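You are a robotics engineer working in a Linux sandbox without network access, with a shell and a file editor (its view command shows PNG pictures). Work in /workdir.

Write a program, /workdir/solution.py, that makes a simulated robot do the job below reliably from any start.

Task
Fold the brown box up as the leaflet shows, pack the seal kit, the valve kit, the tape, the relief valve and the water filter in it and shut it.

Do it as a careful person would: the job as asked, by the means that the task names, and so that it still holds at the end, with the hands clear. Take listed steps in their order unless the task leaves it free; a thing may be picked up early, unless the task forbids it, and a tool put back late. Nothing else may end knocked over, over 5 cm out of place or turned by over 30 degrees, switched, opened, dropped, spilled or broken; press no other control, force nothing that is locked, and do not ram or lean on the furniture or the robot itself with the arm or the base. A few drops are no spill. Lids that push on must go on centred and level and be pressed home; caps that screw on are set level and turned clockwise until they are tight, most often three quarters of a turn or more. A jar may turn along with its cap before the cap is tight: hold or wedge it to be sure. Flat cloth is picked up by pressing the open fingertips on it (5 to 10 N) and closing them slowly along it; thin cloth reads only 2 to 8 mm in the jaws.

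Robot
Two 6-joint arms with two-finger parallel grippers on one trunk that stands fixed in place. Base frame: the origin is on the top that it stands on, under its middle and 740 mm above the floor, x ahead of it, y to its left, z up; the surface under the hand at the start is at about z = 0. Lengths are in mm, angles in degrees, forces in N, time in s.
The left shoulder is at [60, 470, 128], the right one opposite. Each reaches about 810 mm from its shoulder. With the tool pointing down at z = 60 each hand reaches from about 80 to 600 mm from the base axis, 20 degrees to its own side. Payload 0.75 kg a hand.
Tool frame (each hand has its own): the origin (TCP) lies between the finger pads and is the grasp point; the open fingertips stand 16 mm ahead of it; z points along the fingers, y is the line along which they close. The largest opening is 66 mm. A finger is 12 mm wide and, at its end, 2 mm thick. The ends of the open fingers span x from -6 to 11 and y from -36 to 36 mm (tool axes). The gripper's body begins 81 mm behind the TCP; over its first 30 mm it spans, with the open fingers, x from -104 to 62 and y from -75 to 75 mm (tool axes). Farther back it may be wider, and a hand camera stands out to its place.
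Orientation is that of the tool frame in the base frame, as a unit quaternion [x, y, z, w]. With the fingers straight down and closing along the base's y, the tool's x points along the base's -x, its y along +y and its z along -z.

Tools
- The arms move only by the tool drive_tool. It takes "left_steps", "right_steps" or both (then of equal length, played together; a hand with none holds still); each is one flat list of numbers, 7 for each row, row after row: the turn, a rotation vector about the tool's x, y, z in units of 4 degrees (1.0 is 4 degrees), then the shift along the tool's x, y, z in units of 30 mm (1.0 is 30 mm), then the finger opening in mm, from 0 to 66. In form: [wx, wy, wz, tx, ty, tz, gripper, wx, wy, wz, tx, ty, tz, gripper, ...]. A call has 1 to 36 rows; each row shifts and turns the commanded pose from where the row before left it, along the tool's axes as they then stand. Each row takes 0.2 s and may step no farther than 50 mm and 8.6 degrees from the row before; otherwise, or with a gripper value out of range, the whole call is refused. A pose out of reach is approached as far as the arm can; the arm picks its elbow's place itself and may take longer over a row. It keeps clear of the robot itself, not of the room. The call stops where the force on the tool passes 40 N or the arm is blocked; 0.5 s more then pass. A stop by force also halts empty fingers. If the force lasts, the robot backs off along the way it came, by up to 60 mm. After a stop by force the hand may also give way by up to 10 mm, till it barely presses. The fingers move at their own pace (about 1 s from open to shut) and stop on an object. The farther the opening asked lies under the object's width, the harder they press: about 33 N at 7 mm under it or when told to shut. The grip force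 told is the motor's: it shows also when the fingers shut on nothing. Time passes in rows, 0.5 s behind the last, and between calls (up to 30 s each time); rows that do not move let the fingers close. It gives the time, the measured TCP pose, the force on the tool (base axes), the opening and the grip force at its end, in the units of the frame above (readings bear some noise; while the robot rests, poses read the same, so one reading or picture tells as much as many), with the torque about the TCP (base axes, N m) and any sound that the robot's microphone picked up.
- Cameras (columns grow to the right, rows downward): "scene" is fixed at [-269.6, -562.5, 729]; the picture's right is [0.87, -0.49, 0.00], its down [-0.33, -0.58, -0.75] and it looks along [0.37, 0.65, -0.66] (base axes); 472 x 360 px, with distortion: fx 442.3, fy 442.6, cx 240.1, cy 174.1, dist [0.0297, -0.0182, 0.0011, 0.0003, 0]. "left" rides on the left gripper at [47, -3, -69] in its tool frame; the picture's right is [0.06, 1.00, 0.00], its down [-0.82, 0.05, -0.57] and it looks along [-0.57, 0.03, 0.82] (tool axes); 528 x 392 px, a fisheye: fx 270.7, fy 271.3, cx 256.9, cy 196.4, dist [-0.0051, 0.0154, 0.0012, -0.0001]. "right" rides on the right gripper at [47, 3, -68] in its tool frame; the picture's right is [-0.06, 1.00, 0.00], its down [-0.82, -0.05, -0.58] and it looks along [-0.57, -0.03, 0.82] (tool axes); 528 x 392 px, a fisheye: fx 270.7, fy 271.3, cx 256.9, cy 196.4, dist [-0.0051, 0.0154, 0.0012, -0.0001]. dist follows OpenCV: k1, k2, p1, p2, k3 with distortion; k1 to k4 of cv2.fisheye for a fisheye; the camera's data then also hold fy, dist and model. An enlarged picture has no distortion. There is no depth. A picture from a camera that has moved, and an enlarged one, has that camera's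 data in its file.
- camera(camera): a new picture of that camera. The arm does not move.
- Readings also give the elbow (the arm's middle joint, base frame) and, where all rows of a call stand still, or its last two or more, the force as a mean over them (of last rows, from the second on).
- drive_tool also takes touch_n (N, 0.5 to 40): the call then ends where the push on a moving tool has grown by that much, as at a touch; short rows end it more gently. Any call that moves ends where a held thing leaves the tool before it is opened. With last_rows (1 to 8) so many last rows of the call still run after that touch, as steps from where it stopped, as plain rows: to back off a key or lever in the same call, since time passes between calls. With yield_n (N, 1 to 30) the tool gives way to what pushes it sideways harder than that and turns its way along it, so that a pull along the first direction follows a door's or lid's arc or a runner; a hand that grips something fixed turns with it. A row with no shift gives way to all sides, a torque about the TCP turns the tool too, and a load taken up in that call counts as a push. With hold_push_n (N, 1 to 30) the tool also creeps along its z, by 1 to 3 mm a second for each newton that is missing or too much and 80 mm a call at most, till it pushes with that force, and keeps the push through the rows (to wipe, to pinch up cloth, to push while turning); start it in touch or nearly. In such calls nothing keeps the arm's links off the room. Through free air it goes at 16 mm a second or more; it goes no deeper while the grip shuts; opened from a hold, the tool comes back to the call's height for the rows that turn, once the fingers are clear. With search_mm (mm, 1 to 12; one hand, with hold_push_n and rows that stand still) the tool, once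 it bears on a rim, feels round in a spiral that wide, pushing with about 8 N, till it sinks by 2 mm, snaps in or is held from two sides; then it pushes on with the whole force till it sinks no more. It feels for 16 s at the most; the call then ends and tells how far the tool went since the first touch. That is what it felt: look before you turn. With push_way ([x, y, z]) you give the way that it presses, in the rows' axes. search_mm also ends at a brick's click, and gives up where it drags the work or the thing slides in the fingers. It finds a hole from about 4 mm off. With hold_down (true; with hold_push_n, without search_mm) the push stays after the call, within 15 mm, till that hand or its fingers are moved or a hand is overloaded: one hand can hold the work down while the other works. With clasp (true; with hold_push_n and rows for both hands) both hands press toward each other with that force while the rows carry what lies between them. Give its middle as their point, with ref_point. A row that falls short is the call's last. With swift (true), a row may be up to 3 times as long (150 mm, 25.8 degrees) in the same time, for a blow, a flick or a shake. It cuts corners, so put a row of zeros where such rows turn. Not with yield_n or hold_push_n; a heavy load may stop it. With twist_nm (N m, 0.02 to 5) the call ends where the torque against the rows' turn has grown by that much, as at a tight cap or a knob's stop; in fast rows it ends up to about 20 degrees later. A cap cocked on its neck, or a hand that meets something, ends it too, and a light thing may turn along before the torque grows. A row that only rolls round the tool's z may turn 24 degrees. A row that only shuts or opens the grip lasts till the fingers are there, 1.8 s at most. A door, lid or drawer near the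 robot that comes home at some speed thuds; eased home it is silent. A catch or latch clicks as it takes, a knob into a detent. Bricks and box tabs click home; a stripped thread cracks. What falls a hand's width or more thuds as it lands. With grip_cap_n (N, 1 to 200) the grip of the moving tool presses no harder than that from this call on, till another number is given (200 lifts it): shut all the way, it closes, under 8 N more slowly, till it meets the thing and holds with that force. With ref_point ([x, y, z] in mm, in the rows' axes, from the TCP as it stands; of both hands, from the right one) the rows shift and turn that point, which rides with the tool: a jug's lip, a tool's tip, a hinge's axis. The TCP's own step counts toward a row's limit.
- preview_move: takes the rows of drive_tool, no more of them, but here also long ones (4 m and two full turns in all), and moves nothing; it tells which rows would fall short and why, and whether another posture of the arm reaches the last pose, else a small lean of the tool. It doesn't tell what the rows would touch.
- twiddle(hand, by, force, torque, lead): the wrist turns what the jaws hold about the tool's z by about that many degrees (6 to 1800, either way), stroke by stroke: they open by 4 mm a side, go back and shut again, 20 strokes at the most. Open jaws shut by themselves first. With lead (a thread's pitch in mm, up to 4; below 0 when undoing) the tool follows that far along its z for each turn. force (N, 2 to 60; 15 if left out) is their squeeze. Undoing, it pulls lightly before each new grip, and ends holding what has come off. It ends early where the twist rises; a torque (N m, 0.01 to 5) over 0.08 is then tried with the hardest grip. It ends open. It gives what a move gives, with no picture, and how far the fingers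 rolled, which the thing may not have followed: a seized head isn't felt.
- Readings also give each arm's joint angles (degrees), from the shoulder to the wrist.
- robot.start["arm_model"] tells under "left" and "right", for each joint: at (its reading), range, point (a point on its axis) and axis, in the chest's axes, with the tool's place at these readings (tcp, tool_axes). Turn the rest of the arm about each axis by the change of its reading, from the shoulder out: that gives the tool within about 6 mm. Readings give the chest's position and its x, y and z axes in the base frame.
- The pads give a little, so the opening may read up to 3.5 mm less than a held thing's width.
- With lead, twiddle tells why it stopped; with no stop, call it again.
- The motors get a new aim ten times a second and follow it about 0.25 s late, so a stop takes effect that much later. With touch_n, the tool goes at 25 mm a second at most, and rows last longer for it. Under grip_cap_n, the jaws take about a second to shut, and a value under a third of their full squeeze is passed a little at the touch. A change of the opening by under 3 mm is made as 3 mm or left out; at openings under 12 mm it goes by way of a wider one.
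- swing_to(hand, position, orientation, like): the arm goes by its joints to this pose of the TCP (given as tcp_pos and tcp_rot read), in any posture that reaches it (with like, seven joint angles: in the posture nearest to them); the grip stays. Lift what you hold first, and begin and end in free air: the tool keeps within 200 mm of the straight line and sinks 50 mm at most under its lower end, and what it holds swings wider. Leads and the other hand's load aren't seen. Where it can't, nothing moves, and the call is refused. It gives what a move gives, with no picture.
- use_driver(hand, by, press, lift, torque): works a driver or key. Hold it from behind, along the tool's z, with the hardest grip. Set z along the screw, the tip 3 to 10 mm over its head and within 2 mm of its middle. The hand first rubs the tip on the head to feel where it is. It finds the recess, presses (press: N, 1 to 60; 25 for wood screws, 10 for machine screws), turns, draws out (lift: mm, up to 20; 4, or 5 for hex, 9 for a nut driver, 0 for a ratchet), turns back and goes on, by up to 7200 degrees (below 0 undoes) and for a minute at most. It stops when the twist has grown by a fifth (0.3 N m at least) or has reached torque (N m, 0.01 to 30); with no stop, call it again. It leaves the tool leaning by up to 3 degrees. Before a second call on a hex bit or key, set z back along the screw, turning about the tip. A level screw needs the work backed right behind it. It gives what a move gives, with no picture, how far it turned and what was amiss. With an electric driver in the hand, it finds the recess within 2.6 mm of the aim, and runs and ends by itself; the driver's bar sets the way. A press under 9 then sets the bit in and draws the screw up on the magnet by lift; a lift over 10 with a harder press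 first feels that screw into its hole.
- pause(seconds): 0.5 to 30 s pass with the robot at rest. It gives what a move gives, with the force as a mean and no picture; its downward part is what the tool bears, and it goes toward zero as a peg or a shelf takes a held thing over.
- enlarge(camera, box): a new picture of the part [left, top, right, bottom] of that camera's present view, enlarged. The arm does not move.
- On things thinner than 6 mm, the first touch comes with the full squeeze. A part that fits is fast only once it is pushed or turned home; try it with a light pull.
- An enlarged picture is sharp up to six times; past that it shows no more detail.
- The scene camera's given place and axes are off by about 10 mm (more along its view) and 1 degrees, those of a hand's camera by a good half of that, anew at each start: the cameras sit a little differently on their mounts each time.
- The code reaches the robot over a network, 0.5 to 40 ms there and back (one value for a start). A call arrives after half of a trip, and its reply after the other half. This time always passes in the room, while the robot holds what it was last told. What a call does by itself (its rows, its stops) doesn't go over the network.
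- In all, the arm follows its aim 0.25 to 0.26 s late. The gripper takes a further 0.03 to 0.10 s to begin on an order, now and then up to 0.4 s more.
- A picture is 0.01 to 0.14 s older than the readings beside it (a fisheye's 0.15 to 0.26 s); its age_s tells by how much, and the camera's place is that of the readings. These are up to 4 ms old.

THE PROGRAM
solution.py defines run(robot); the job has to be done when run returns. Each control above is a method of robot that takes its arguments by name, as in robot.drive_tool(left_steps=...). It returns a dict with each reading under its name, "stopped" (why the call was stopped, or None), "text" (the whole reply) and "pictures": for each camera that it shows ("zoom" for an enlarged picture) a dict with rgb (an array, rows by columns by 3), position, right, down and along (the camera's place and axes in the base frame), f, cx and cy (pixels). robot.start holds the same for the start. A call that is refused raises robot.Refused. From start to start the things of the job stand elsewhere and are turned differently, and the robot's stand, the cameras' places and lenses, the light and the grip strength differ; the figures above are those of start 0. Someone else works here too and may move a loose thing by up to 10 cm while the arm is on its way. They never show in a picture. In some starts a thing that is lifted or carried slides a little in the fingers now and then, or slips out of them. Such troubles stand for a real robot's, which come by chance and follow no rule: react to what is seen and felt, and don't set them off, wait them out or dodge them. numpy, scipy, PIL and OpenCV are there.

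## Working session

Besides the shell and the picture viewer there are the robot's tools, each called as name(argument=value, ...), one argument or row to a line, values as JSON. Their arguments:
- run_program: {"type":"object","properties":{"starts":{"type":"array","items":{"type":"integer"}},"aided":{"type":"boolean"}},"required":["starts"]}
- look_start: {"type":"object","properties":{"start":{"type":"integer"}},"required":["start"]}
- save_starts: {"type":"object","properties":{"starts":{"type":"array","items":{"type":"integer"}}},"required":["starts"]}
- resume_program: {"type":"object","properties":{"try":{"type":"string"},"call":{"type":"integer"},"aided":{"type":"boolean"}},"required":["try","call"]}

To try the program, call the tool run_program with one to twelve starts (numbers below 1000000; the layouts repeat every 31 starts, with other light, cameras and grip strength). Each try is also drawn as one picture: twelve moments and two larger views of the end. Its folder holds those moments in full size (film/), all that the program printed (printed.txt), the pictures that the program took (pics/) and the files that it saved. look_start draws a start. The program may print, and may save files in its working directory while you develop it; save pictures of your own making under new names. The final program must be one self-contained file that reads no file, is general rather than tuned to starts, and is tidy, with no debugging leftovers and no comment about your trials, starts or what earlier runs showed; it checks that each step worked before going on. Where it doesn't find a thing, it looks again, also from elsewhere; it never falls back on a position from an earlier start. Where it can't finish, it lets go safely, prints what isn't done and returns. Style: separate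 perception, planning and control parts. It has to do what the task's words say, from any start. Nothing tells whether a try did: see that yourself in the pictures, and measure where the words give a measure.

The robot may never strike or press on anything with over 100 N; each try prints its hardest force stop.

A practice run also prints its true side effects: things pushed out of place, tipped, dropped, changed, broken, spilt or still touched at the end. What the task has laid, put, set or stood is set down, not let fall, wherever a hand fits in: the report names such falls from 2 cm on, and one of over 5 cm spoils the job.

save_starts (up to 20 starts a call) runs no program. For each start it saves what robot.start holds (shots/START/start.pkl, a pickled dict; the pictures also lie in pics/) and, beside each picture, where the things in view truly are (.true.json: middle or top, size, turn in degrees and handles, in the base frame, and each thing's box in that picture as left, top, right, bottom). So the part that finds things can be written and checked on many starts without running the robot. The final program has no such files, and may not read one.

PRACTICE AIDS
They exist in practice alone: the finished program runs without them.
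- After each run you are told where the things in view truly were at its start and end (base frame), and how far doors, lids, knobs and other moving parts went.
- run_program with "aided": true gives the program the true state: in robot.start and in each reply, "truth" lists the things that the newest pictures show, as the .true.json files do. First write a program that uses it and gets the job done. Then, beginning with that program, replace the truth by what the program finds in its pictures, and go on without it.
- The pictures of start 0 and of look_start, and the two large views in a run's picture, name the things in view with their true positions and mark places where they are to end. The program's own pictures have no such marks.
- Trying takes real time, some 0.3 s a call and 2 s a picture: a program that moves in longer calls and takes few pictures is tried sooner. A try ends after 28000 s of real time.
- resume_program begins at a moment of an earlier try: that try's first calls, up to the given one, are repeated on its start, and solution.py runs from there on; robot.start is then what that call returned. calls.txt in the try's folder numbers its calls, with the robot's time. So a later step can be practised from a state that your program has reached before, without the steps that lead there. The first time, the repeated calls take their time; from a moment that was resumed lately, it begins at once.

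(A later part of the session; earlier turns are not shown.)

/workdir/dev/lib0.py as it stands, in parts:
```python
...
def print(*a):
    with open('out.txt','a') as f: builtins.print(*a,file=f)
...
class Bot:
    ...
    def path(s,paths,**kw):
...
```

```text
truly, at the start (base frame, mm): brown box middle [84.0, 171.0, 2.0], turned -11.0 degrees; seal kit middle [4.0, -197.0, 22.0], turned 4.0 degrees; brown box inside top [85.0, 173.0, 3.0], turned -11.0 degrees; valve kit middle [15.0, -296.0, 22.0], turned 9.0 degrees; tape middle [104.0, -186.0, 21.0], turned -84.0 degrees; relief valve middle [119.0, -285.0, 23.0], turned -84.0 degrees; water filter middle [198.0, -226.0, 23.0], turned 6.0 degrees; brown box right lid wing middle [244.0, 360.0, 2.0], turned to 0.0 degrees (shut 90.0, open 0.0); spares board middle [94.0, -237.0, 6.0], turned -84.0 degrees; brown box lid flap middle [141.0, 476.0, 2.0], turned to 0.0 degrees (shut 90.0, open 0.0); brown box right back ear middle [235.0, 253.0, 2.0], turned to 0.0 degrees (shut 90.0, open 0.0); brown box lid middle [123.0, 379.0, 2.0], turned to 0.0 degrees (shut 90.0, open 0.0); orange t-shirt middle [617.0, -284.0, 46.0], its own corners (two of the hem, then the upper outer ends) [[518.0, -241.0, 2.0], [550.0, -259.0, 1.0], [520.0, -323.0, 30.0], [520.0, -309.0, 4.0]], the middle of its top edge [675.0, -305.0, 79.0], 12% lying open; box leaflet middle [433.0, 94.0, 133.0], turned -82.0 degrees; brown box back wall middle [104.0, 278.0, 2.0], turned to -0.0 degrees (shut 90.0, open 0.0)
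truly, at the end (base frame, mm): brown box middle [175.0, 23.0, 2.0], turned 5.0 degrees; brown box back wall middle [168.0, 105.0, 28.0], turned to 87.8 degrees (shut 90.0, open 0.0); spares board middle [94.0, -237.0, 6.0], turned -84.0 degrees; brown box wall top middle [182.0, -56.0, 55.0], turned to 79.5 degrees (shut 90.0, open 0.0); brown box left back ear middle [92.0, 94.0, 28.0], turned to 89.5 degrees (shut 90.0, open 0.0); brown box front wall middle [182.0, -59.0, 28.0], turned to 89.6 degrees (shut 90.0, open 0.0); brown box inner wall middle [182.0, -52.0, 30.0], turned to 99.6 degrees (shut 90.0, open 0.0); brown box lid middle [175.0, 30.0, 51.0], turned to 94.6 degrees (shut 90.0, open 0.0); brown box lid flap middle [181.0, -47.0, 26.0], turned to 85.2 degrees (shut 90.0, open 0.0); brown box right lid wing middle [273.0, 35.0, 31.0], turned to 101.2 degrees (shut 90.0, open 0.0); brown box right side middle [281.0, 32.0, 28.0], turned to 91.1 degrees (shut 90.0, open 0.0); box leaflet middle [433.0, 94.0, 133.0], turned -82.0 degrees; brown box left lid wing middle [77.0, 19.0, 31.0], turned to 101.5 degrees (shut 90.0, open 0.0); brown box left side middle [69.0, 13.0, 28.0], turned to 90.1 degrees (shut 90.0, open 0.0)
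truly, parts that move: brown box right lid wing turns from 90 (shut) to 0 (open) degrees: 0 at the start, -0.5 to 172 on the way, 101.2 at the end; brown box lid flap turns from 90 (shut) to 0 (open) degrees: 0 at the start, -24.8 to 120.9 on the way, 85.2 at the end; brown box right back ear turns from 90 (shut) to 0 (open) degrees: 0 at the start, -70.4 to 154.6 on the way, 89.5 at the end; brown box lid turns from 90 (shut) to 0 (open) degrees: 0 at the start, -0.7 to 94.6 on the way, 94.6 at the end; brown box back wall turns from 90 (shut) to 0 (open) degrees: -0 at the start, -1.5 to 90.5 on the way, 87.8 at the end; brown box right side turns from 90 (shut) to 0 (open) degrees: 0 at the start, 0 to 158.7 on the way, 91.1 at the end; brown box front wall turns from 90 (shut) to 0 (open) degrees: -0 at the start, -2.6 to 90.5 on the way, 89.6 at the end; brown box right front ear turns from 90 (shut) to 0 (open) degrees: -0 at the start, -70.5 to 151 on the way, 89.6 at the end
The box is folded, packed and shut.

start 724: the program ran to its end; ended at 1010 s after 657 calls; force stops 1, the hardest at 50 N; side effects: none; picture: runs/077_start724/film.png
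truly, at the start (base frame, mm): brown box middle [196.0, -95.0, 2.0], turned -165.0 degrees; seal kit middle [247.0, 211.0, 22.0], turned 177.0 degrees; brown box inside top [196.0, -96.0, 3.0], turned -165.0 degrees; valve kit middle [249.0, 310.0, 22.0], turned -178.0 degrees; tape middle [147.0, 212.0, 21.0], turned 89.0 degrees; relief valve middle [144.0, 312.0, 23.0], turned 89.0 degrees; water filter middle [58.0, 264.0, 23.0], turned 179.0 degrees; brown box lid flap middle [278.0, -393.0, 2.0], turned to 0.0 degrees (shut 90.0, open 0.0); brown box left lid wing middle [371.0, -269.0, 2.0], turned to 0.0 degrees (shut 90.0, open 0.0); brown box lid middle [252.0, -298.0, 2.0], turned to -0.0 degrees (shut 90.0, open 0.0); spares board middle [163.0, 262.0, 6.0], turned 89.0 degrees; brown box right lid wing middle [135.0, -334.0, 2.0], turned to 0.0 degrees (shut 90.0, open 0.0); brown box left back ear middle [353.0, -163.0, 2.0], turned to 0.0 degrees (shut 90.0, open 0.0); brown box back wall middle [225.0, -199.0, 2.0], turned to -0.0 degrees (shut 90.0, open 0.0); brown box left front ear middle [295.0, 45.0, 2.0], turned to -0.0 degrees (shut 90.0, open 0.0); brown box inner wall middle [151.0, 67.0, 2.0], turned to -0.0 degrees (shut 90.0, open 0.0)
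truly, at the end (base frame, mm): brown box middle [178.0, -28.0, 2.0], turned 179.0 degrees; spares board middle [163.0, 262.0, 6.0], turned 89.0 degrees; brown box back wall middle [176.0, -109.0, 28.0], turned to 90.0 degrees (shut 90.0, open 0.0); brown box wall top middle [180.0, 51.0, 55.0], turned to 79.4 degrees (shut 90.0, open 0.0); brown box front wall middle [180.0, 54.0, 28.0], turned to 89.6 degrees (shut 90.0, open 0.0); brown box lid middle [178.0, -32.0, 52.0], turned to 91.8 degrees (shut 90.0, open 0.0); brown box inner wall middle [180.0, 47.0, 30.0], turned to 99.7 degrees (shut 90.0, open 0.0); brown box lid flap middle [180.0, 44.0, 28.0], turned to 88.4 degrees (shut 90.0, open 0.0); brown box left lid wing middle [276.0, -32.0, 32.0], turned to 101.6 degrees (shut 90.0, open 0.0); brown box left side middle [284.0, -30.0, 28.0], turned to 91.2 degrees (shut 90.0, open 0.0); brown box right lid wing middle [75.0, -27.0, 32.0], turned to 88.0 degrees (shut 90.0, open 0.0); brown box right side middle [71.0, -25.0, 28.0], turned to 89.4 degrees (shut 90.0, open 0.0)
truly, parts that move: brown box lid flap turns from 90 (shut) to 0 (open) degrees: 0 at the start, -22 to 118.9 on the way, 88.4 at the end; brown box left lid wing turns from 90 (shut) to 0 (open) degrees: 0 at the start, -0.9 to 172 on the way, 101.6 at the end; brown box lid turns from 90 (shut) to 0 (open) degrees: -0 at the start, -0.6 to 91.8 on the way, 91.8 at the end; brown box right lid wing turns from 90 (shut) to 0 (open) degrees: 0 at the start, 0 to 172 on the way, 88 at the end; brown box left back ear turns from 90 (shut) to 0 (open) degrees: 0 at the start, -72.4 to 153.6 on the way, 90 at the end; brown box back wall turns from 90 (shut) to 0 (open) degrees: -0 at the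 start, -1.1 to 90.5 on the way, 90 at the end; brown box left front ear turns from 90 (shut) to 0 (open) degrees: -0 at the start, -72.5 to 152.5 on the way, 89.6 at the end; brown box inner wall turns from 90 (shut) to 0 (open) degrees: -0 at the start, -0.1 to 109.3 on the way, 99.7 at the end
Trying again: the back wall does not stand.
Trying again: stopped in row 3 (right hand): the force on the tool passed its limit at 50 N (the readings are from after the stop); the commanded pose is now the measured one.
The box is folded, packed and shut.

start 727: the program ran to its end; ended at 948 s after 566 calls; force stops 0; side effects: none; picture: runs/077_start727/film.png
truly, at the start (base frame, mm): brown box middle [74.0, 165.0, 2.0], turned 14.0 degrees; seal kit middle [35.0, -153.0, 22.0], turned -3.0 degrees; brown box inside top [74.0, 166.0, 3.0], turned 14.0 degrees; valve kit middle [32.0, -253.0, 22.0], turned 2.0 degrees; tape middle [135.0, -155.0, 21.0], turned -91.0 degrees; relief valve middle [137.0, -255.0, 23.0], turned -91.0 degrees; water filter middle [223.0, -208.0, 23.0], turned -1.0 degrees; box leaflet middle [390.0, 51.0, 133.0], turned -89.0 degrees; brown box right front ear middle [229.0, 93.0, 2.0], turned to -0.0 degrees (shut 90.0, open 0.0); brown box inner wall middle [115.0, 2.0, 2.0], turned to -0.0 degrees (shut 90.0, open 0.0); brown box wall top middle [108.0, 31.0, 2.0], turned to -0.0 degrees (shut 90.0, open 0.0); brown box front wall middle [101.0, 60.0, 2.0], turned to -0.0 degrees (shut 90.0, open 0.0); brown box right side middle [203.0, 197.0, 2.0], turned to 0.0 degrees (shut 90.0, open 0.0); spares board middle [118.0, -205.0, 6.0], turned -91.0 degrees; brown box left front ear middle [-29.0, 28.0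, 2.0], turned to -0.0 degrees (shut 90.0, open 0.0); brown box right back ear middle [177.0, 301.0, 2.0], turned to 0.0 degrees (shut 90.0, open 0.0)
truly, at the end (base frame, mm): brown box middle [166.0, 33.0, 2.0], turned 3.0 degrees; spares board middle [118.0, -205.0, 6.0], turned -91.0 degrees; brown box back wall middle [162.0, 115.0, 28.0], turned to 87.8 degrees (shut 90.0, open 0.0); brown box wall top middle [169.0, -46.0, 55.0], turned to 79.2 degrees (shut 90.0, open 0.0); brown box left back ear middle [85.0, 108.0, 28.0], turned to 89.5 degrees (shut 90.0, open 0.0); brown box lid middle [166.0, 40.0, 51.0], turned to 94.6 degrees (shut 90.0, open 0.0); brown box front wall middle [170.0, -49.0, 28.0], turned to 89.6 degrees (shut 90.0, open 0.0); brown box inner wall middle [169.0, -42.0, 30.0], turned to 99.9 degrees (shut 90.0, open 0.0); brown box lid flap middle [169.0, -37.0, 26.0], turned to 85.2 degrees (shut 90.0, open 0.0); brown box right lid wing middle [266.0, 42.0, 31.0], turned to 93.5 degrees (shut 90.0, open 0.0); brown box right side middle [272.0, 37.0, 28.0], turned to 91.2 degrees (shut 90.0, open 0.0); box leaflet middle [390.0, 50.0, 133.0], turned -89.0 degrees; brown box left lid wing middle [68.0, 33.0, 31.0], turned to 101.6 degrees (shut 90.0, open 0.0); brown box left side middle [60.0, 28.0, 28.0], turned to 89.8 degrees (shut 90.0, open 0.0)
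truly, parts that move: brown box right front ear turns from 90 (shut) to 0 (open) degrees: -0 at the start, -69 to 150.7 on the way, 89.6 at the end; brown box inner wall turns from 90 (shut) to 0 (open) degrees: -0 at the start, -0.1 to 110.7 on the way, 99.9 at the end; brown box wall top turns from 90 (shut) to 0 (open) degrees: -0 at the start, -0.2 to 97.3 on the way, 79.2 at the end; brown box front wall turns from 90 (shut) to 0 (open) degrees: -0 at the start, -2.1 to 90.4 on the way, 89.6 at the end; brown box right side turns from 90 (shut) to 0 (open) degrees: 0 at the start, 0 to 158 on the way, 91.2 at the end; brown box left front ear turns from 90 (shut) to 0 (open) degrees: -0 at the start, -68.3 to 152.2 on the way, 89.6 at the end; brown box right back ear turns from 90 (shut) to 0 (open) degrees: 0 at the start, -69 to 153.7 on the way, 90 at the end; brown box back wall turns from 90 (shut) to 0 (open) degrees: -0 at the start, -1.3 to 90.5 on the way, 87.8 at the end
Trying again: a thing has slipped from the fingers.
The box is folded, packed and shut.

start 730: the program ran to its end; ended at 932 s after 565 calls; force stops 0; side effects: none; picture: runs/077_start730/film.png
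truly, at the start (base frame, mm): brown box middle [73.0, 154.0, 2.0], turned 4.0 degrees; seal kit middle [59.0, -198.0, 22.0], turned -3.0 degrees; brown box inside top [73.0, 156.0, 3.0], turned 4.0 degrees; valve kit middle [58.0, -298.0, 22.0], turned 2.0 degrees; tape middle [159.0, -199.0, 21.0], turned -91.0 degrees; relief valve middle [163.0, -299.0, 23.0], turned -91.0 degrees; water filter middle [248.0, -250.0, 23.0], turned -1.0 degrees; brown box right lid wing middle [181.0, 376.0, 2.0], turned to 0.0 degrees (shut 90.0, open 0.0); brown box right back ear middle [198.0, 270.0, 2.0], turned to 0.0 degrees (shut 90.0, open 0.0); box leaflet middle [385.0, 135.0, 133.0], turned -95.0 degrees; spares board middle [143.0, -249.0, 6.0], turned -91.0 degrees; brown box lid middle [59.0, 365.0, 2.0], turned to 0.0 degrees (shut 90.0, open 0.0); brown box right side middle [206.0, 163.0, 2.0], turned to 0.0 degrees (shut 90.0, open 0.0); orange t-shirt middle [617.0, -284.0, 46.0], its own corners (two of the hem, then the upper outer ends) [[518.0, -241.0, 2.0], [550.0, -259.0, 1.0], [520.0, -323.0, 30.0], [520.0, -309.0, 4.0]], the middle of its top edge [675.0, -305.0, 79.0], 12% lying open; brown box back wall middle [66.0, 262.0, 2.0], turned to -0.0 degrees (shut 90.0, open 0.0)
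truly, at the end (base frame, mm): brown box middle [167.0, -6.0, 2.0], turned 1.0 degrees; brown box wall top middle [169.0, -84.0, 55.0], turned to 81.0 degrees (shut 90.0, open 0.0); spares board middle [143.0, -249.0, 6.0], turned -91.0 degrees; brown box front wall middle [169.0, -88.0, 28.0], turned to 89.5 degrees (shut 90.0, open 0.0); brown box inner wall middle [169.0, -80.0, 30.0], turned to 98.2 degrees (shut 90.0, open 0.0); brown box back wall middle [165.0, 77.0, 28.0], turned to 87.8 degrees (shut 90.0, open 0.0); brown box lid flap middle [169.0, -76.0, 26.0], turned to 85.2 degrees (shut 90.0, open 0.0); box leaflet middle [401.0, 128.0, 133.0], turned -97.0 degrees; brown box left back ear middle [88.0, 71.0, 28.0], turned to 89.5 degrees (shut 90.0, open 0.0); brown box lid middle [167.0, 1.0, 51.0], turned to 94.6 degrees (shut 90.0, open 0.0); brown box right lid wing middle [265.0, 1.0, 31.0], turned to 101.4 degrees (shut 90.0, open 0.0); brown box right side middle [273.0, -4.0, 28.0], turned to 91.2 degrees (shut 90.0, open 0.0); brown box left lid wing middle [69.0, -3.0, 31.0], turned to 101.6 degrees (shut 90.0, open 0.0); brown box left side middle [61.0, -8.0, 28.0], turned to 90.2 degrees (shut 90.0, open 0.0)
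truly, parts that move: brown box right lid wing turns from 90 (shut) to 0 (open) degrees: 0 at the start, 0 to 172 on the way, 101.4 at the end; brown box right back ear turns from 90 (shut) to 0 (open) degrees: 0 at the start, -68.5 to 153.7 on the way, 89.5 at the end; brown box lid turns from 90 (shut) to 0 (open) degrees: 0 at the start, -0.7 to 94.6 on the way, 94.6 at the end; brown box right side turns from 90 (shut) to 0 (open) degrees: 0 at the start, 0 to 158 on the way, 91.2 at the end; brown box back wall turns from 90 (shut) to 0 (open) degrees: -0 at the start, -1.4 to 90.5 on the way, 87.8 at the end; brown box right front ear turns from 90 (shut) to 0 (open) degrees: -0 at the start, -68.6 to 152.1 on the way, 89.6 at the end; brown box front wall turns from 90 (shut) to 0 (open) degrees: -0 at the start, -2.1 to 90.5 on the way, 89.5 at the end; brown box left lid wing turns from 90 (shut) to 0 (open) degrees: 0 at the start, -1.4 to 172 on the way, 101.6 at the end
The box is folded, packed and shut.

start 731: the program ran to its end; ended at 994 s after 621 calls; force stops 0; side effects: none; picture: runs/077_start731/film.png
truly, at the start (base frame, mm): brown box middle [60.0, 172.0, 2.0], turned -20.0 degrees; seal kit middle [13.0, -190.0, 22.0], turned -8.0 degrees; brown box inside top [60.0, 174.0, 3.0], turned -20.0 degrees; valve kit middle [3.0, -289.0, 22.0], turned -3.0 degrees; tape middle [112.0, -200.0, 21.0], turned -96.0 degrees; relief valve middle [107.0, -300.0, 23.0], turned -96.0 degrees; water filter middle [197.0, -259.0, 23.0], turned -6.0 degrees; box leaflet middle [395.0, 110.0, 133.0], turned -97.0 degrees; brown box right front ear middle [149.0, 26.0, 2.0], turned to -0.0 degrees (shut 90.0, open 0.0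); brown box right side middle [185.0, 128.0, 2.0], turned to 0.0 degrees (shut 90.0, open 0.0); brown box right back ear middle [221.0, 229.0, 2.0], turned to 0.0 degrees (shut 90.0, open 0.0); brown box front wall middle [23.0, 70.0, 2.0], turned to -0.0 degrees (shut 90.0, open 0.0); brown box wall top middle [13.0, 42.0, 2.0], turned to -0.0 degrees (shut 90.0, open 0.0); brown box inner wall middle [3.0, 14.0, 2.0], turned to 0.0 degrees (shut 90.0, open 0.0); spares board middle [92.0, -248.0, 6.0], turned -96.0 degrees; brown box back wall middle [96.0, 274.0, 2.0], turned to -0.0 degrees (shut 90.0, open 0.0)
truly, at the end (base frame, mm): brown box middle [167.0, 23.0, 2.0], turned 0.0 degrees; brown box back wall middle [167.0, 106.0, 28.0], turned to 87.8 degrees (shut 90.0, open 0.0); spares board middle [92.0, -248.0, 6.0], turned -96.0 degrees; brown box wall top middle [167.0, -55.0, 55.0], turned to 79.2 degrees (shut 90.0, open 0.0); brown box lid middle [167.0, 30.0, 51.0], turned to 94.5 degrees (shut 90.0, open 0.0); brown box front wall middle [167.0, -59.0, 28.0], turned to 89.6 degrees (shut 90.0, open 0.0); box leaflet middle [397.0, 109.0, 133.0], turned -97.0 degrees; brown box inner wall middle [167.0, -52.0, 30.0], turned to 99.9 degrees (shut 90.0, open 0.0); brown box lid flap middle [167.0, -47.0, 26.0], turned to 85.3 degrees (shut 90.0, open 0.0); brown box right lid wing middle [267.0, 27.0, 31.0], turned to 94.3 degrees (shut 90.0, open 0.0); brown box right side middle [273.0, 23.0, 28.0], turned to 91.2 degrees (shut 90.0, open 0.0); brown box left lid wing middle [69.0, 28.0, 31.0], turned to 101.1 degrees (shut 90.0, open 0.0); brown box left side middle [60.0, 23.0, 28.0], turned to 89.8 degrees (shut 90.0, open 0.0)
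truly, parts that move: brown box right front ear turns from 90 (shut) to 0 (open) degrees: -0 at the start, -68.7 to 151.5 on the way, 89.6 at the end; brown box right side turns from 90 (shut) to 0 (open) degrees: 0 at the start, 0 to 157.9 on the way, 91.2 at the end; brown box right back ear turns from 90 (shut) to 0 (open) degrees: 0 at the start, -68.7 to 154.5 on the way, 89.6 at the end; brown box front wall turns from 90 (shut) to 0 (open) degrees: -0 at the start, -1.5 to 90.4 on the way, 89.6 at the end; brown box wall top turns from 90 (shut) to 0 (open) degrees: -0 at the start, -0.4 to 97.3 on the way, 79.2 at the end; brown box inner wall turns from 90 (shut) to 0 (open) degrees: 0 at the start, -0.1 to 110 on the way, 99.9 at the end; brown box back wall turns from 90 (shut) to 0 (open) degrees: -0 at the start, -1.4 to 90.5 on the way, 87.8 at the end; brown box right lid wing turns from 90 (shut) to 0 (open) degrees: 0 at the start, 0 to 172 on the way, 94.3 at the end
Trying again: the lid is not down.
The box is folded, packed and shut.

start 734: the program ran to its end; ended at 979 s after 627 calls; force stops 1, the hardest at 40 N; side effects: none; picture: runs/077_start734/film.png
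truly, at the start (base frame, mm): brown box middle [84.0, 182.0, 2.0], turned -19.0 degrees; seal kit middle [27.0, -139.0, 22.0], turned -9.0 degrees; brown box inside top [85.0, 183.0, 3.0], turned -19.0 degrees; valve kit middle [15.0, -238.0, 22.0], turned -4.0 degrees; tape middle [127.0, -152.0, 21.0], turned -97.0 degrees; relief valve middle [119.0, -251.0, 23.0], turned -97.0 degrees; water filter middle [210.0, -213.0, 23.0], turned -7.0 degrees; box leaflet middle [399.0, 10.0, 133.0], turned -89.0 degrees; brown box right front ear middle [175.0, 37.0, 2.0], turned to -0.0 degrees (shut 90.0, open 0.0); brown box right side middle [210.0, 138.0, 2.0], turned to 0.0 degrees (shut 90.0, open 0.0); spares board middle [105.0, -199.0, 6.0], turned -97.0 degrees; brown box front wall middle [49.0, 79.0, 2.0], turned to -0.0 degrees (shut 90.0, open 0.0); brown box wall top middle [39.0, 51.0, 2.0], turned to -0.0 degrees (shut 90.0, open 0.0); brown box inner wall middle [30.0, 23.0, 2.0], turned to -0.0 degrees (shut 90.0, open 0.0); brown box right back ear middle [245.0, 240.0, 2.0], turned to 0.0 degrees (shut 90.0, open 0.0); brown box back wall middle [120.0, 284.0, 2.0], turned to -0.0 degrees (shut 90.0, open 0.0)
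truly, at the end (base frame, mm): brown box back wall middle [168.0, 117.0, 28.0], turned to 87.7 degrees (shut 90.0, open 0.0); spares board middle [105.0, -199.0, 6.0], turned -97.0 degrees; brown box wall top middle [183.0, -43.0, 55.0], turned to 80.4 degrees (shut 90.0, open 0.0); brown box left back ear middle [92.0, 106.0, 28.0], turned to 89.5 degrees (shut 90.0, open 0.0); brown box lid middle [175.0, 42.0, 53.0], turned to 93.4 degrees (shut 90.0, open 0.0); brown box front wall middle [183.0, -47.0, 28.0], turned to 89.5 degrees (shut 90.0, open 0.0); brown box inner wall middle [182.0, -39.0, 30.0], turned to 98.7 degrees (shut 90.0, open 0.0); brown box lid flap middle [182.0, -35.0, 29.0], turned to 86.4 degrees (shut 90.0, open 0.0); brown box right lid wing middle [273.0, 48.0, 33.0], turned to 101.0 degrees (shut 90.0, open 0.0); brown box right side middle [281.0, 44.0, 28.0], turned to 91.2 degrees (shut 90.0, open 0.0); brown box left lid wing middle [73.0, 30.0, 33.0], turned to 88.6 degrees (shut 90.0, open 0.0); brown box left side middle [70.0, 26.0, 28.0], turned to 89.8 degrees (shut 90.0, open 0.0); box leaflet middle [399.0, 10.0, 133.0], turned -89.0 degrees
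truly, parts that move: brown box right front ear turns from 90 (shut) to 0 (open) degrees: -0 at the start, -69.3 to 153.2 on the way, 89.6 at the end; brown box right side turns from 90 (shut) to 0 (open) degrees: 0 at the start, 0 to 158.3 on the way, 91.2 at the end; brown box front wall turns from 90 (shut) to 0 (open) degrees: -0 at the start, -0.7 to 90.4 on the way, 89.5 at the end; brown box wall top turns from 90 (shut) to 0 (open) degrees: -0 at the start, -0.5 to 97.3 on the way, 80.4 at the end; brown box inner wall turns from 90 (shut) to 0 (open) degrees: -0 at the start, -0.2 to 109.3 on the way, 98.7 at the end; brown box right back ear turns from 90 (shut) to 0 (open) degrees: 0 at the start, -69.2 to 152 on the way, 89.5 at the end; brown box back wall turns from 90 (shut) to 0 (open) degrees: -0 at the start, -1 to 90.5 on the way, 87.7 at the end; brown box lid turns from 90 (shut) to 0 (open) degrees: 0 at the start, -0.6 to 93.4 on the way, 93.4 at the end
Trying again: stopped in row 4 (right hand): the force on the tool passed its limit at 40 N (the readings are from after the stop); the commanded pose is now the measured one.
The box is folded, packed and shut.

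start 735: the program ran to its end; ended at 1025 s after 632 calls; force stops 2, the hardest at 40 N; side effects: none; picture: runs/077_start735/film.png
truly, at the start (base frame, mm): brown box middle [88.0, 164.0, 2.0], turned -9.0 degrees; seal kit middle [9.0, -190.0, 22.0], turned 9.0 degrees; brown box inside top [88.0, 166.0, 3.0], turned -9.0 degrees; valve kit middle [27.0, -288.0, 22.0], turned 14.0 degrees; tape middle [107.0, -172.0, 21.0], turned -79.0 degrees; relief valve middle [130.0, -269.0, 23.0], turned -79.0 degrees; water filter middle [205.0, -204.0, 23.0], turned 11.0 degrees; brown box right lid wing middle [243.0, 357.0, 2.0], turned to 0.0 degrees (shut 90.0, open 0.0); brown box lid flap middle [137.0, 470.0, 2.0], turned to 0.0 degrees (shut 90.0, open 0.0); brown box right back ear middle [236.0, 249.0, 2.0], turned to 0.0 degrees (shut 90.0, open 0.0); brown box lid middle [121.0, 373.0, 2.0], turned to 0.0 degrees (shut 90.0, open 0.0); box leaflet middle [391.0, 100.0, 133.0], turned -89.0 degrees; spares board middle [102.0, -224.0, 6.0], turned -79.0 degrees; brown box back wall middle [105.0, 271.0, 2.0], turned to -0.0 degrees (shut 90.0, open 0.0); brown box right side middle [219.0, 143.0, 2.0], turned to 0.0 degrees (shut 90.0, open 0.0); orange t-shirt middle [617.0, -284.0, 46.0], its own corners (two of the hem, then the upper outer ends) [[518.0, -241.0, 2.0], [550.0, -259.0, 1.0], [520.0, -323.0, 30.0], [520.0, -309.0, 4.0]], the middle of its top edge [675.0, -305.0, 79.0], 12% lying open
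truly, at the end (base frame, mm): brown box middle [173.0, 27.0, 2.0], turned -1.0 degrees; brown box back wall middle [175.0, 110.0, 28.0], turned to 87.8 degrees (shut 90.0, open 0.0); spares board middle [102.0, -224.0, 6.0], turned -79.0 degrees; brown box wall top middle [171.0, -51.0, 55.0], turned to 78.8 degrees (shut 90.0, open 0.0); brown box left back ear middle [97.0, 107.0, 28.0], turned to 89.8 degrees (shut 90.0, open 0.0); brown box lid middle [173.0, 34.0, 52.0], turned to 94.0 degrees (shut 90.0, open 0.0); box leaflet middle [392.0, 100.0, 133.0], turned -90.0 degrees; brown box front wall middle [171.0, -55.0, 28.0], turned to 89.6 degrees (shut 90.0, open 0.0); brown box inner wall middle [171.0, -48.0, 30.0], turned to 100.3 degrees (shut 90.0, open 0.0); brown box lid flap middle [171.0, -43.0, 28.0], turned to 85.8 degrees (shut 90.0, open 0.0); brown box right lid wing middle [271.0, 29.0, 32.0], turned to 101.7 degrees (shut 90.0, open 0.0); brown box left lid wing middle [75.0, 34.0, 32.0], turned to 101.4 degrees (shut 90.0, open 0.0); brown box right side middle [279.0, 25.0, 28.0], turned to 91.2 degrees (shut 90.0, open 0.0); brown box left side middle [66.0, 29.0, 28.0], turned to 89.6 degrees (shut 90.0, open 0.0)
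truly, parts that move: brown box right lid wing turns from 90 (shut) to 0 (open) degrees: 0 at the start, 0 to 172 on the way, 101.7 at the end; brown box lid flap turns from 90 (shut) to 0 (open) degrees: 0 at the start, -20 to 119.6 on the way, 85.8 at the end; brown box right back ear turns from 90 (shut) to 0 (open) degrees: 0 at the start, -68.3 to 151.4 on the way, 89.5 at the end; brown box lid turns from 90 (shut) to 0 (open) degrees: 0 at the start, -0.7 to 94 on the way, 94 at the end; brown box back wall turns from 90 (shut) to 0 (open) degrees: -0 at the start, -1.3 to 90.5 on the way, 87.8 at the end; brown box right side turns from 90 (shut) to 0 (open) degrees: 0 at the start, 0 to 157.9 on the way, 91.2 at the end; brown box left back ear turns from 90 (shut) to 0 (open) degrees: 0 at the start, -71.8 to 151.5 on the way, 89.8 at the end; brown box right front ear turns from 90 (shut) to 0 (open) degrees: -0 at the start, -68.4 to 151.4 on the way, 89.6 at the end
Trying again: stopped in row 4 (right hand): the force on the tool passed its limit at 40 N (the readings are from after the stop); the commanded pose is now the measured one.
Trying again: stopped in row 4 (right hand): the force on the tool passed its limit at 40 N (the readings are from after the stop); the commanded pose is now the measured one.
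The box is folded, packed and shut.

start 740: the program ran to its end; ended at 940 s after 573 calls; force stops 0; side effects: none; picture: runs/077_start740/film.png
truly, at the start (base frame, mm): brown box middle [74.0, 145.0, 2.0], turned 0.0 degrees; seal kit middle [0.0, -156.0, 22.0], turned 2.0 degrees; brown box inside top [74.0, 147.0, 3.0], turned 0.0 degrees; valve kit middle [7.0, -256.0, 22.0], turned 7.0 degrees; tape middle [100.0, -149.0, 21.0], turned -86.0 degrees; relief valve middle [112.0, -248.0, 23.0], turned -86.0 degrees; water filter middle [193.0, -192.0, 23.0], turned 4.0 degrees; box leaflet middle [410.0, 103.0, 133.0], turned -84.0 degrees; brown box right front ear middle [207.0, 38.0, 2.0], turned to -0.0 degrees (shut 90.0, open 0.0); brown box right side middle [207.0, 146.0, 2.0], turned to 0.0 degrees (shut 90.0, open 0.0); brown box wall top middle [75.0, 7.0, 2.0], turned to -0.0 degrees (shut 90.0, open 0.0); brown box inner wall middle [75.0, -22.0, 2.0], turned to -0.0 degrees (shut 90.0, open 0.0); brown box front wall middle [74.0, 37.0, 2.0], turned to -0.0 degrees (shut 90.0, open 0.0); brown box right back ear middle [207.0, 253.0, 2.0], turned to 0.0 degrees (shut 90.0, open 0.0); spares board middle [89.0, -200.0, 6.0], turned -86.0 degrees; brown box back wall middle [74.0, 254.0, 2.0], turned to -0.0 degrees (shut 90.0, open 0.0)
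truly, at the end (base frame, mm): brown box middle [174.0, 26.0, 2.0], turned 5.0 degrees; brown box back wall middle [167.0, 108.0, 28.0], turned to 87.8 degrees (shut 90.0, open 0.0); spares board middle [89.0, -200.0, 6.0], turned -86.0 degrees; brown box wall top middle [181.0, -52.0, 55.0], turned to 79.4 degrees (shut 90.0, open 0.0); brown box front wall middle [181.0, -56.0, 28.0], turned to 89.6 degrees (shut 90.0, open 0.0); brown box lid middle [174.0, 33.0, 51.0], turned to 94.6 degrees (shut 90.0, open 0.0); brown box inner wall middle [181.0, -49.0, 30.0], turned to 99.7 degrees (shut 90.0, open 0.0); brown box lid flap middle [180.0, -44.0, 26.0], turned to 85.2 degrees (shut 90.0, open 0.0); box leaflet middle [411.0, 103.0, 133.0], turned -84.0 degrees; brown box right lid wing middle [272.0, 39.0, 31.0], turned to 101.6 degrees (shut 90.0, open 0.0); brown box right side middle [280.0, 35.0, 28.0], turned to 91.1 degrees (shut 90.0, open 0.0); brown box left lid wing middle [77.0, 22.0, 31.0], turned to 102.1 degrees (shut 90.0, open 0.0); brown box left side middle [68.0, 17.0, 28.0], turned to 90.0 degrees (shut 90.0, open 0.0)
truly, parts that move: brown box right front ear turns from 90 (shut) to 0 (open) degrees: -0 at the start, -67.3 to 152.1 on the way, 89.6 at the end; brown box right side turns from 90 (shut) to 0 (open) degrees: 0 at the start, 0 to 157.4 on the way, 91.1 at the end; brown box wall top turns from 90 (shut) to 0 (open) degrees: -0 at the start, -0.4 to 97.4 on the way, 79.4 at the end; brown box inner wall turns from 90 (shut) to 0 (open) degrees: -0 at the start, -0.1 to 108.1 on the way, 99.7 at the end; brown box front wall turns from 90 (shut) to 0 (open) degrees: -0 at the start, -1.7 to 90.4 on the way, 89.6 at the end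; brown box right back ear turns from 90 (shut) to 0 (open) degrees: 0 at the start, -67.2 to 153.9 on the way, 89.5 at the end; brown box back wall turns from 90 (shut) to 0 (open) degrees: -0 at the start, -1.3 to 90.5 on the way, 87.8 at the end; brown box right lid wing turns from 90 (shut) to 0 (open) degrees: 0 at the start, 0 to 172 on the way, 101.6 at the end
The box is folded, packed and shut.

start 743: the program ran to its end; ended at 977 s after 621 calls; force stops 1, the hardest at 40 N; side effects: none; picture: runs/077_start743/film.png
truly, at the start (base frame, mm): brown box middle [91.0, 166.0, 2.0], turned -8.0 degrees; seal kit middle [26.0, -159.0, 22.0], turned 6.0 degrees; brown box inside top [91.0, 168.0, 3.0], turned -8.0 degrees; valve kit middle [40.0, -258.0, 22.0], turned 11.0 degrees; tape middle [125.0, -146.0, 21.0], turned -82.0 degrees; relief valve middle [144.0, -244.0, 23.0], turned -82.0 degrees; water filter middle [221.0, -183.0, 23.0], turned 8.0 degrees; box leaflet middle [408.0, 80.0, 133.0], turned -94.0 degrees; brown box right front ear middle [208.0, 41.0, 2.0], turned to -0.0 degrees (shut 90.0, open 0.0); brown box right side middle [223.0, 147.0, 2.0], turned to 0.0 degrees (shut 90.0, open 0.0); brown box wall top middle [72.0, 29.0, 2.0], turned to -0.0 degrees (shut 90.0, open 0.0); brown box inner wall middle [67.0, 0.0, 2.0], turned to -0.0 degrees (shut 90.0, open 0.0); brown box front wall middle [76.0, 59.0, 2.0], turned to -0.0 degrees (shut 90.0, open 0.0); spares board middle [117.0, -197.0, 6.0], turned -82.0 degrees; brown box right back ear middle [238.0, 254.0, 2.0], turned to 0.0 degrees (shut 90.0, open 0.0); orange t-shirt middle [617.0, -284.0, 46.0], its own corners (two of the hem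, then the upper outer ends) [[518.0, -241.0, 2.0], [550.0, -259.0, 1.0], [520.0, -323.0, 30.0], [520.0, -309.0, 4.0]], the middle of its top edge [675.0, -305.0, 79.0], 12% lying open
truly, at the end (base frame, mm): brown box middle [168.0, 26.0, 2.0], turned 4.0 degrees; spares board middle [117.0, -197.0, 6.0], turned -82.0 degrees; brown box wall top middle [173.0, -52.0, 55.0], turned to 79.0 degrees (shut 90.0, open 0.0); brown box back wall middle [161.0, 108.0, 28.0], turned to 87.8 degrees (shut 90.0, open 0.0); brown box front wall middle [174.0, -56.0, 28.0], turned to 89.6 degrees (shut 90.0, open 0.0); brown box inner wall middle [173.0, -48.0, 30.0], turned to 100.1 degrees (shut 90.0, open 0.0); brown box lid middle [167.0, 33.0, 52.0], turned to 93.8 degrees (shut 90.0, open 0.0); brown box lid flap middle [173.0, -44.0, 28.0], turned to 86.1 degrees (shut 90.0, open 0.0); box leaflet middle [408.0, 80.0, 133.0], turned -94.0 degrees; brown box right side middle [273.0, 34.0, 28.0], turned to 91.2 degrees (shut 90.0, open 0.0); brown box left lid wing middle [70.0, 23.0, 32.0], turned to 101.7 degrees (shut 90.0, open 0.0); brown box left side middle [62.0, 18.0, 28.0], turned to 90.6 degrees (shut 90.0, open 0.0)
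truly, parts that move: brown box right front ear turns from 90 (shut) to 0 (open) degrees: -0 at the start, -69.3 to 152.8 on the way, 89.6 at the end; brown box right side turns from 90 (shut) to 0 (open) degrees: 0 at the start, 0 to 158.4 on the way, 91.2 at the end; brown box wall top turns from 90 (shut) to 0 (open) degrees: -0 at the start, -0.1 to 97.7 on the way, 79 at the end; brown box inner wall turns from 90 (shut) to 0 (open) degrees: -0 at the start, -0.1 to 110.7 on the way, 100.1 at the end; brown box front wall turns from 90 (shut) to 0 (open) degrees: -0 at the start, -3.2 to 90.4 on the way, 89.6 at the end; brown box right back ear turns from 90 (shut) to 0 (open) degrees: 0 at the start, -69.2 to 153.8 on the way, 90 at the end; brown box back wall turns from 90 (shut) to 0 (open) degrees: -0 at the start, -1.3 to 90.5 on the way, 87.8 at the end; brown box lid turns from 90 (shut) to 0 (open) degrees: 0 at the start, -0.6 to 93.8 on the way, 93.8 at the end
Trying again: stopped in row 4 (right hand): the force on the tool passed its limit at 40 N (the readings are from after the stop); the commanded pose is now the measured one.
Trying again: the right hand has no room to work.
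The box is folded, packed and shut.
```

```bash
cd /workdir && python3 - <<'E'
import glob,cv2,numpy as np,os,json
d='runs/077_start716/pics'
zs=[int(os.path.basename(p)[:3]) for p in sorted(glob.glob(d+'/*_zoom.png'))]
print(zs[-30:])
ims=[]
for z in zs[-28:]:
    im=cv2.resize(cv2.imread(f'{d}/{z}_zoom.png'),(270,205)); cv2.putText(im,str(z),(5,20),0,.6,(0,255,255),2); ims.append(im)
cv2.imwrite('view/z716.png',np.vstack([np.hstack(ims[i:i+7]) for i in range(0,28,7)]))
E
sed -n '/^class Silhouettes/,/^def search_spare/p' src/c_perception.py | head -110; sed -n '/^def fit_box/,/^def [a-z_]*(/p' src/c_perception.py; sed -n '/def press_base/,/def raise_wing/p' src/h_job.py
```

```text
[344, 350, 364, 371, 379, 394, 399, 404, 425, 445, 454, 461, 466, 471, 484, 493, 499, 504, 509, 522, 531, 538, 543, 548, 560, 570, 576, 581, 586, 599]
class Silhouettes:
    """Compares boxes with the brown parts of some views."""

    SHRINK = 3

    def __init__(self, views):
        self.views, self.weights = views, []
        for view in views:
            signs = np.nan_to_num(2 * np.sign(view.evidence(BROWN)) - 1)
            self.weights.append(signs[::self.SHRINK, ::self.SHRINK] / ((signs > 0).sum() / self.SHRINK ** 2 + 2000))

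    def overlap(self, box):
        rings = [box.point(name, panel.ring) for name, panel in PANELS.items()]
        total = 0.0
        for view, weights in zip(self.views, self.weights):
            pixels = np.clip(view.project(np.vstack(rings)) / self.SHRINK, -999, 999)
            covered = np.zeros(weights.shape, np.uint8)
            for ring in np.split((16 * pixels).astype(np.int32), np.cumsum([len(ring) for ring in rings[:-1]])):
                cv2.fillPoly(covered, [ring], 1, shift=4)
            total += (weights * covered).sum()
        return total

    def scan(self, box, ranges):
        """The box with that combination of the creases' angles which suits best."""
        def fitness(angles):
            change = sum(abs(angle - box.angles[name]) for name, angle in angles.items())
            return self.overlap(box.folded(angles)) - change / 1e4

        candidates = (dict(zip(ranges, angles)) for angles in itertools.product(*ranges.values()))
        return box.folded(max(candidates, key=fitness))

    def scan_lid(self, box):
        """The box with back wall, lid and flap as the views show them, however they stand."""
        box = self.scan(box, {"back": range(0, 91, 10), "lid": range(0, 101, 10)})
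        for step in (4, 4, 2):
            box = self.scan(box, {"flap": range(0, 121, 2 * step)})
            box = self.scan(box, {name: np.clip(box.angles[name] + step * np.arange(-3, 4), 0, most)
                                  for name, most in (("back", 92), ("lid", 110))})
        return box


def fit_box(views, box, spreads, reaches=(14, 7, 3)):
    """Fits the box's place and creases to the edges in the views.

    `spreads` says how far "x", "y", "yaw" and any crease may be off.
    """
    names = list(spreads)
    mean = np.array([box.angles[name] if name in HINGES else getattr(box, name) for name in names])

    def shaped(values):
        given = dict(zip(names, values))
        place = {name: given.pop(name) for name in names if name not in HINGES}
        return replace(box, **place).folded(given)

    def misses(values):
        return np.concatenate([edge_misses(view, shaped(values), f) for view, f in zip(views, found)])

    values = mean
    for reach in reaches:
        found = [EDGES.find(view, shaped(values), reach) for view in views]
        values = robust_fit(misses, values, mean, np.array(list(spreads.values())), reach / 5)
    return shaped(values)


def camera_shift(views, mount):
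    """How far a hand's camera sits off its told place (tool axes), from where the open fingers show."""
    def border(grown):
        backs = np.linspace(1.5, 16, 6)
        one = np.array([(7.75 + 0.25 * d + grown, 1.5 + 0.41 * d, 16 - d + grown) for d in backs]
                       + [(x, -1.4 * grown, 16) for x in np.linspace(-1, 7, 6)]
                       + [(-1.75 - 0.35 * d, 0.1 * d - 1.5 * grown, 16 - d) for d in backs]) + OPEN / 2 * Y
        return np.vstack([one, one * vec(1, -1, 1)])

    lights = [np.log(view.rgb.max(-1) + 15).astype(np.float32) for view in views]
    best = ZERO
    for step, reach, grown, most in ((1.5, 27, 1.0, 0.5), (0.4, 2.4, 0.5, 1), (0.1, 0.6, 0.3, 1)):
        steps = np.arange(-reach, reach + 0.01, step)
        shifts = best + np.stack(np.meshgrid(steps, steps, steps), -1).reshape(-1, 1, 3)
        outside, inside = (views[0].project(border(side * grown) - shifts, mount).astype(np.float32)
                           .reshape(len(steps) ** 2, -1, 2) for side in (1, -1))
        contrast = sum(np.clip(cv2.remap(light, outside, None, cv2.INTER_LINEAR)
                               - cv2.remap(light, inside, None, cv2.INTER_LINEAR), 0, most) for light in lights)
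        best = shifts[contrast.reshape(len(shifts), 2, -1).mean(2).prod(1).argmax(), 0]
    return best


@dataclass(frozen=True)
class ArmErrors:
    """How an arm truly differs from its readings: joints, base, camera place and camera turn."""
    values: np.ndarray = field(default_factory=lambda: np.zeros(15))
    SPREAD = vec(1, 1, 1, 3, 3, 3, 1.5, 1.5, 1.5, 0.4, 0.4, 0.4, 0.4, 0.4, 0.4)

    @property
    def joints(self):
        return self.values[:6]

    @property
    def base(self):
        return self.values[6:9]

    def camera_place(self, kinematics, view):
        (told_tcp, tcp), (told_tool, tool) = kinematics.forward([view.joints, view.joints + self.joints])
        position, axes = view.told
        askew = tool @ from_rotvec(self.values[12:])
        from_tip = (position - told_tcp) @ told_tool + self.values[9:12] - TIP
        return tcp + self.base + tool @ TIP + askew @ from_tip, askew @ told_tool.T @ axes


def fit_arm_errors(kinematics, sightings, errors, box):
    """Refines both arms' errors and the flat blank's place from (view, edges) pairs of the hands."""
def fit_box(views, box, spreads, reaches=(14, 7, 3)):
    """Fits the box's place and creases to the edges in the views.

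    `spreads` says how far "x", "y", "yaw" and any crease may be off.
    """
    names = list(spreads)
    mean = np.array([box.angles[name] if name in HINGES else getattr(box, name) for name in names])

    def shaped(values):
        given = dict(zip(names, values))
        place = {name: given.pop(name) for name in names if name not in HINGES}
        return replace(box, **place).folded(given)

    def misses(values):
        return np.concatenate([edge_misses(view, shaped(values), f) for view, f in zip(views, found)])

    values = mean
    for reach in reaches:
        found = [EDGES.find(view, shaped(values), reach) for view in views]
        values = robust_fit(misses, values, mean, np.array(list(spreads.values())), reach / 5)
    return shaped(values)


def camera_shift(views, mount):
    def press_base(self):
        """The front hand holds the box down near its back wall, leaning out of the other hand's way."""
        cell, arm, box = self.cell, self.cell.front, self.box
        if arm.aim.force[2] < -20:
            return
        holds = [aim for aim in pressing_aims(box, [vec(0, 60, CARD)], arm.kinematics.shoulder)
                 if aim.tool[:, 2] @ box.axes @ Y > 0.33]
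        hold = holds[cell.assess(arm, [[aim] for aim in holds], spared=HINGES)[0].argmax()]
        cell.approach({arm: hold.backed(40)})
        self.hold(arm, carried(hold, box, self.box), 31)
        cell.measure([], ["back", "lid"])

    def turn_panel(self, folder, name, grip, stages, seconds, resting, pull=0.0):
        """Pinches a panel, takes it through the stages, holds it there and lets it go where it rests.

        A pull along the lid keeps that from buckling at the back wall.
        """
        aims = [replace(carried(grip, self.box, there, name), force=pull * share * there.directions("lid")[0])
                for there, share in zip(stages, np.linspace(0.3, 1, len(stages)))]
        folder.follow([grip])
        folder.grip(0)
        show(folder, "grip")
        self.check_grip(folder, name)
        self.work(folder, aims)
        self.cell.wait(seconds)
        show(folder, "held")
        self.check_grip(folder, name)
        self.release_panel(folder, name, resting)

    def release_panel(self, folder, name, resting):
        """Takes a held panel to where it rests and lets it go."""
        held = folder.aim
        folder.follow([carried(held, held.box, there, name) for there in passing(held.box, resting, 8)])
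        self.cell.room.box = folder.aim.box
        folder.grip(30)
        folder.follow([folder.aim.backed(32)])
        show(folder, "off")

    def raise_wing(self, name):
```

View /workdir/view/z716.png

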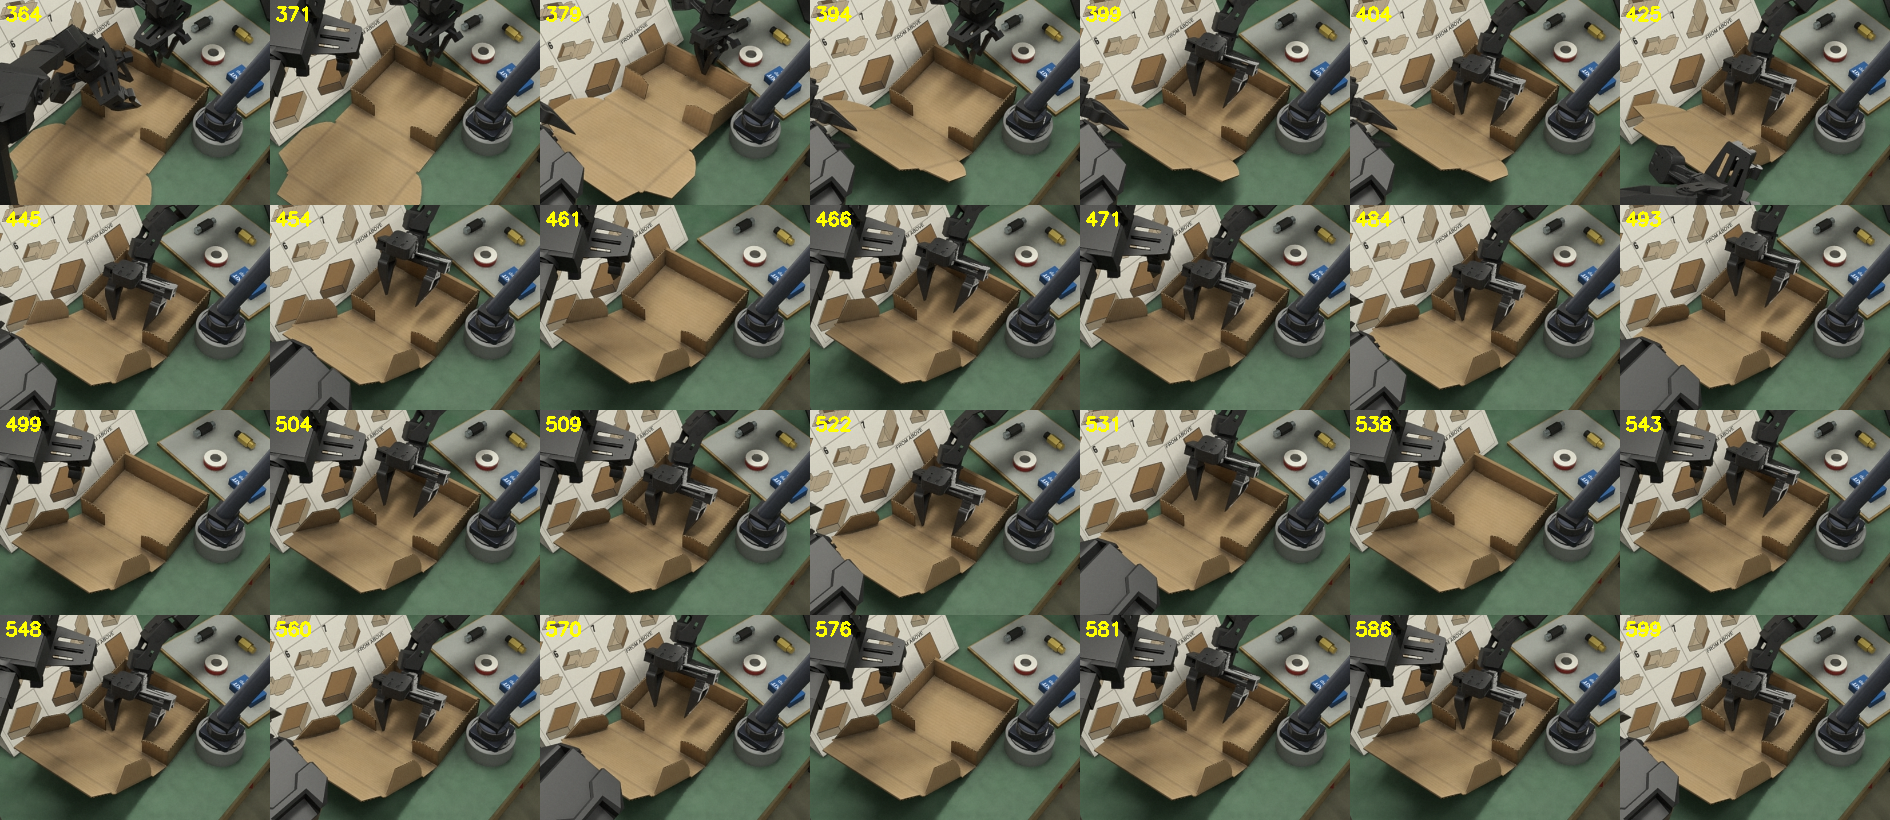

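save_starts(
  starts=[716,724,731,643,713,727,730,734,735,743,715,718,740],
)

```text
shots/716: start.pkl, pics/000_scene.true.json, pics/000_right.true.json, pics/000_left.true.json
shots/724: start.pkl, pics/000_scene.true.json, pics/000_right.true.json, pics/000_left.true.json
shots/731: start.pkl, pics/000_scene.true.json, pics/000_right.true.json, pics/000_left.true.json
shots/643: start.pkl, pics/000_scene.true.json, pics/000_right.true.json, pics/000_left.true.json
shots/713: start.pkl, pics/000_scene.true.json, pics/000_right.true.json, pics/000_left.true.json
shots/727: start.pkl, pics/000_scene.true.json, pics/000_right.true.json, pics/000_left.true.json
shots/730: start.pkl, pics/000_scene.true.json, pics/000_right.true.json, pics/000_left.true.json
shots/734: start.pkl, pics/000_scene.true.json, pics/000_right.true.json, pics/000_left.true.json
shots/735: start.pkl, pics/000_scene.true.json, pics/000_right.true.json, pics/000_left.true.json
shots/743: start.pkl, pics/000_scene.true.json, pics/000_right.true.json, pics/000_left.true.json
shots/715: start.pkl, pics/000_scene.true.json, pics/000_right.true.json, pics/000_left.true.json
shots/718: start.pkl, pics/000_scene.true.json, pics/000_right.true.json, pics/000_left.true.json
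shots/740: start.pkl, pics/000_scene.true.json, pics/000_right.true.json, pics/000_left.true.json
```

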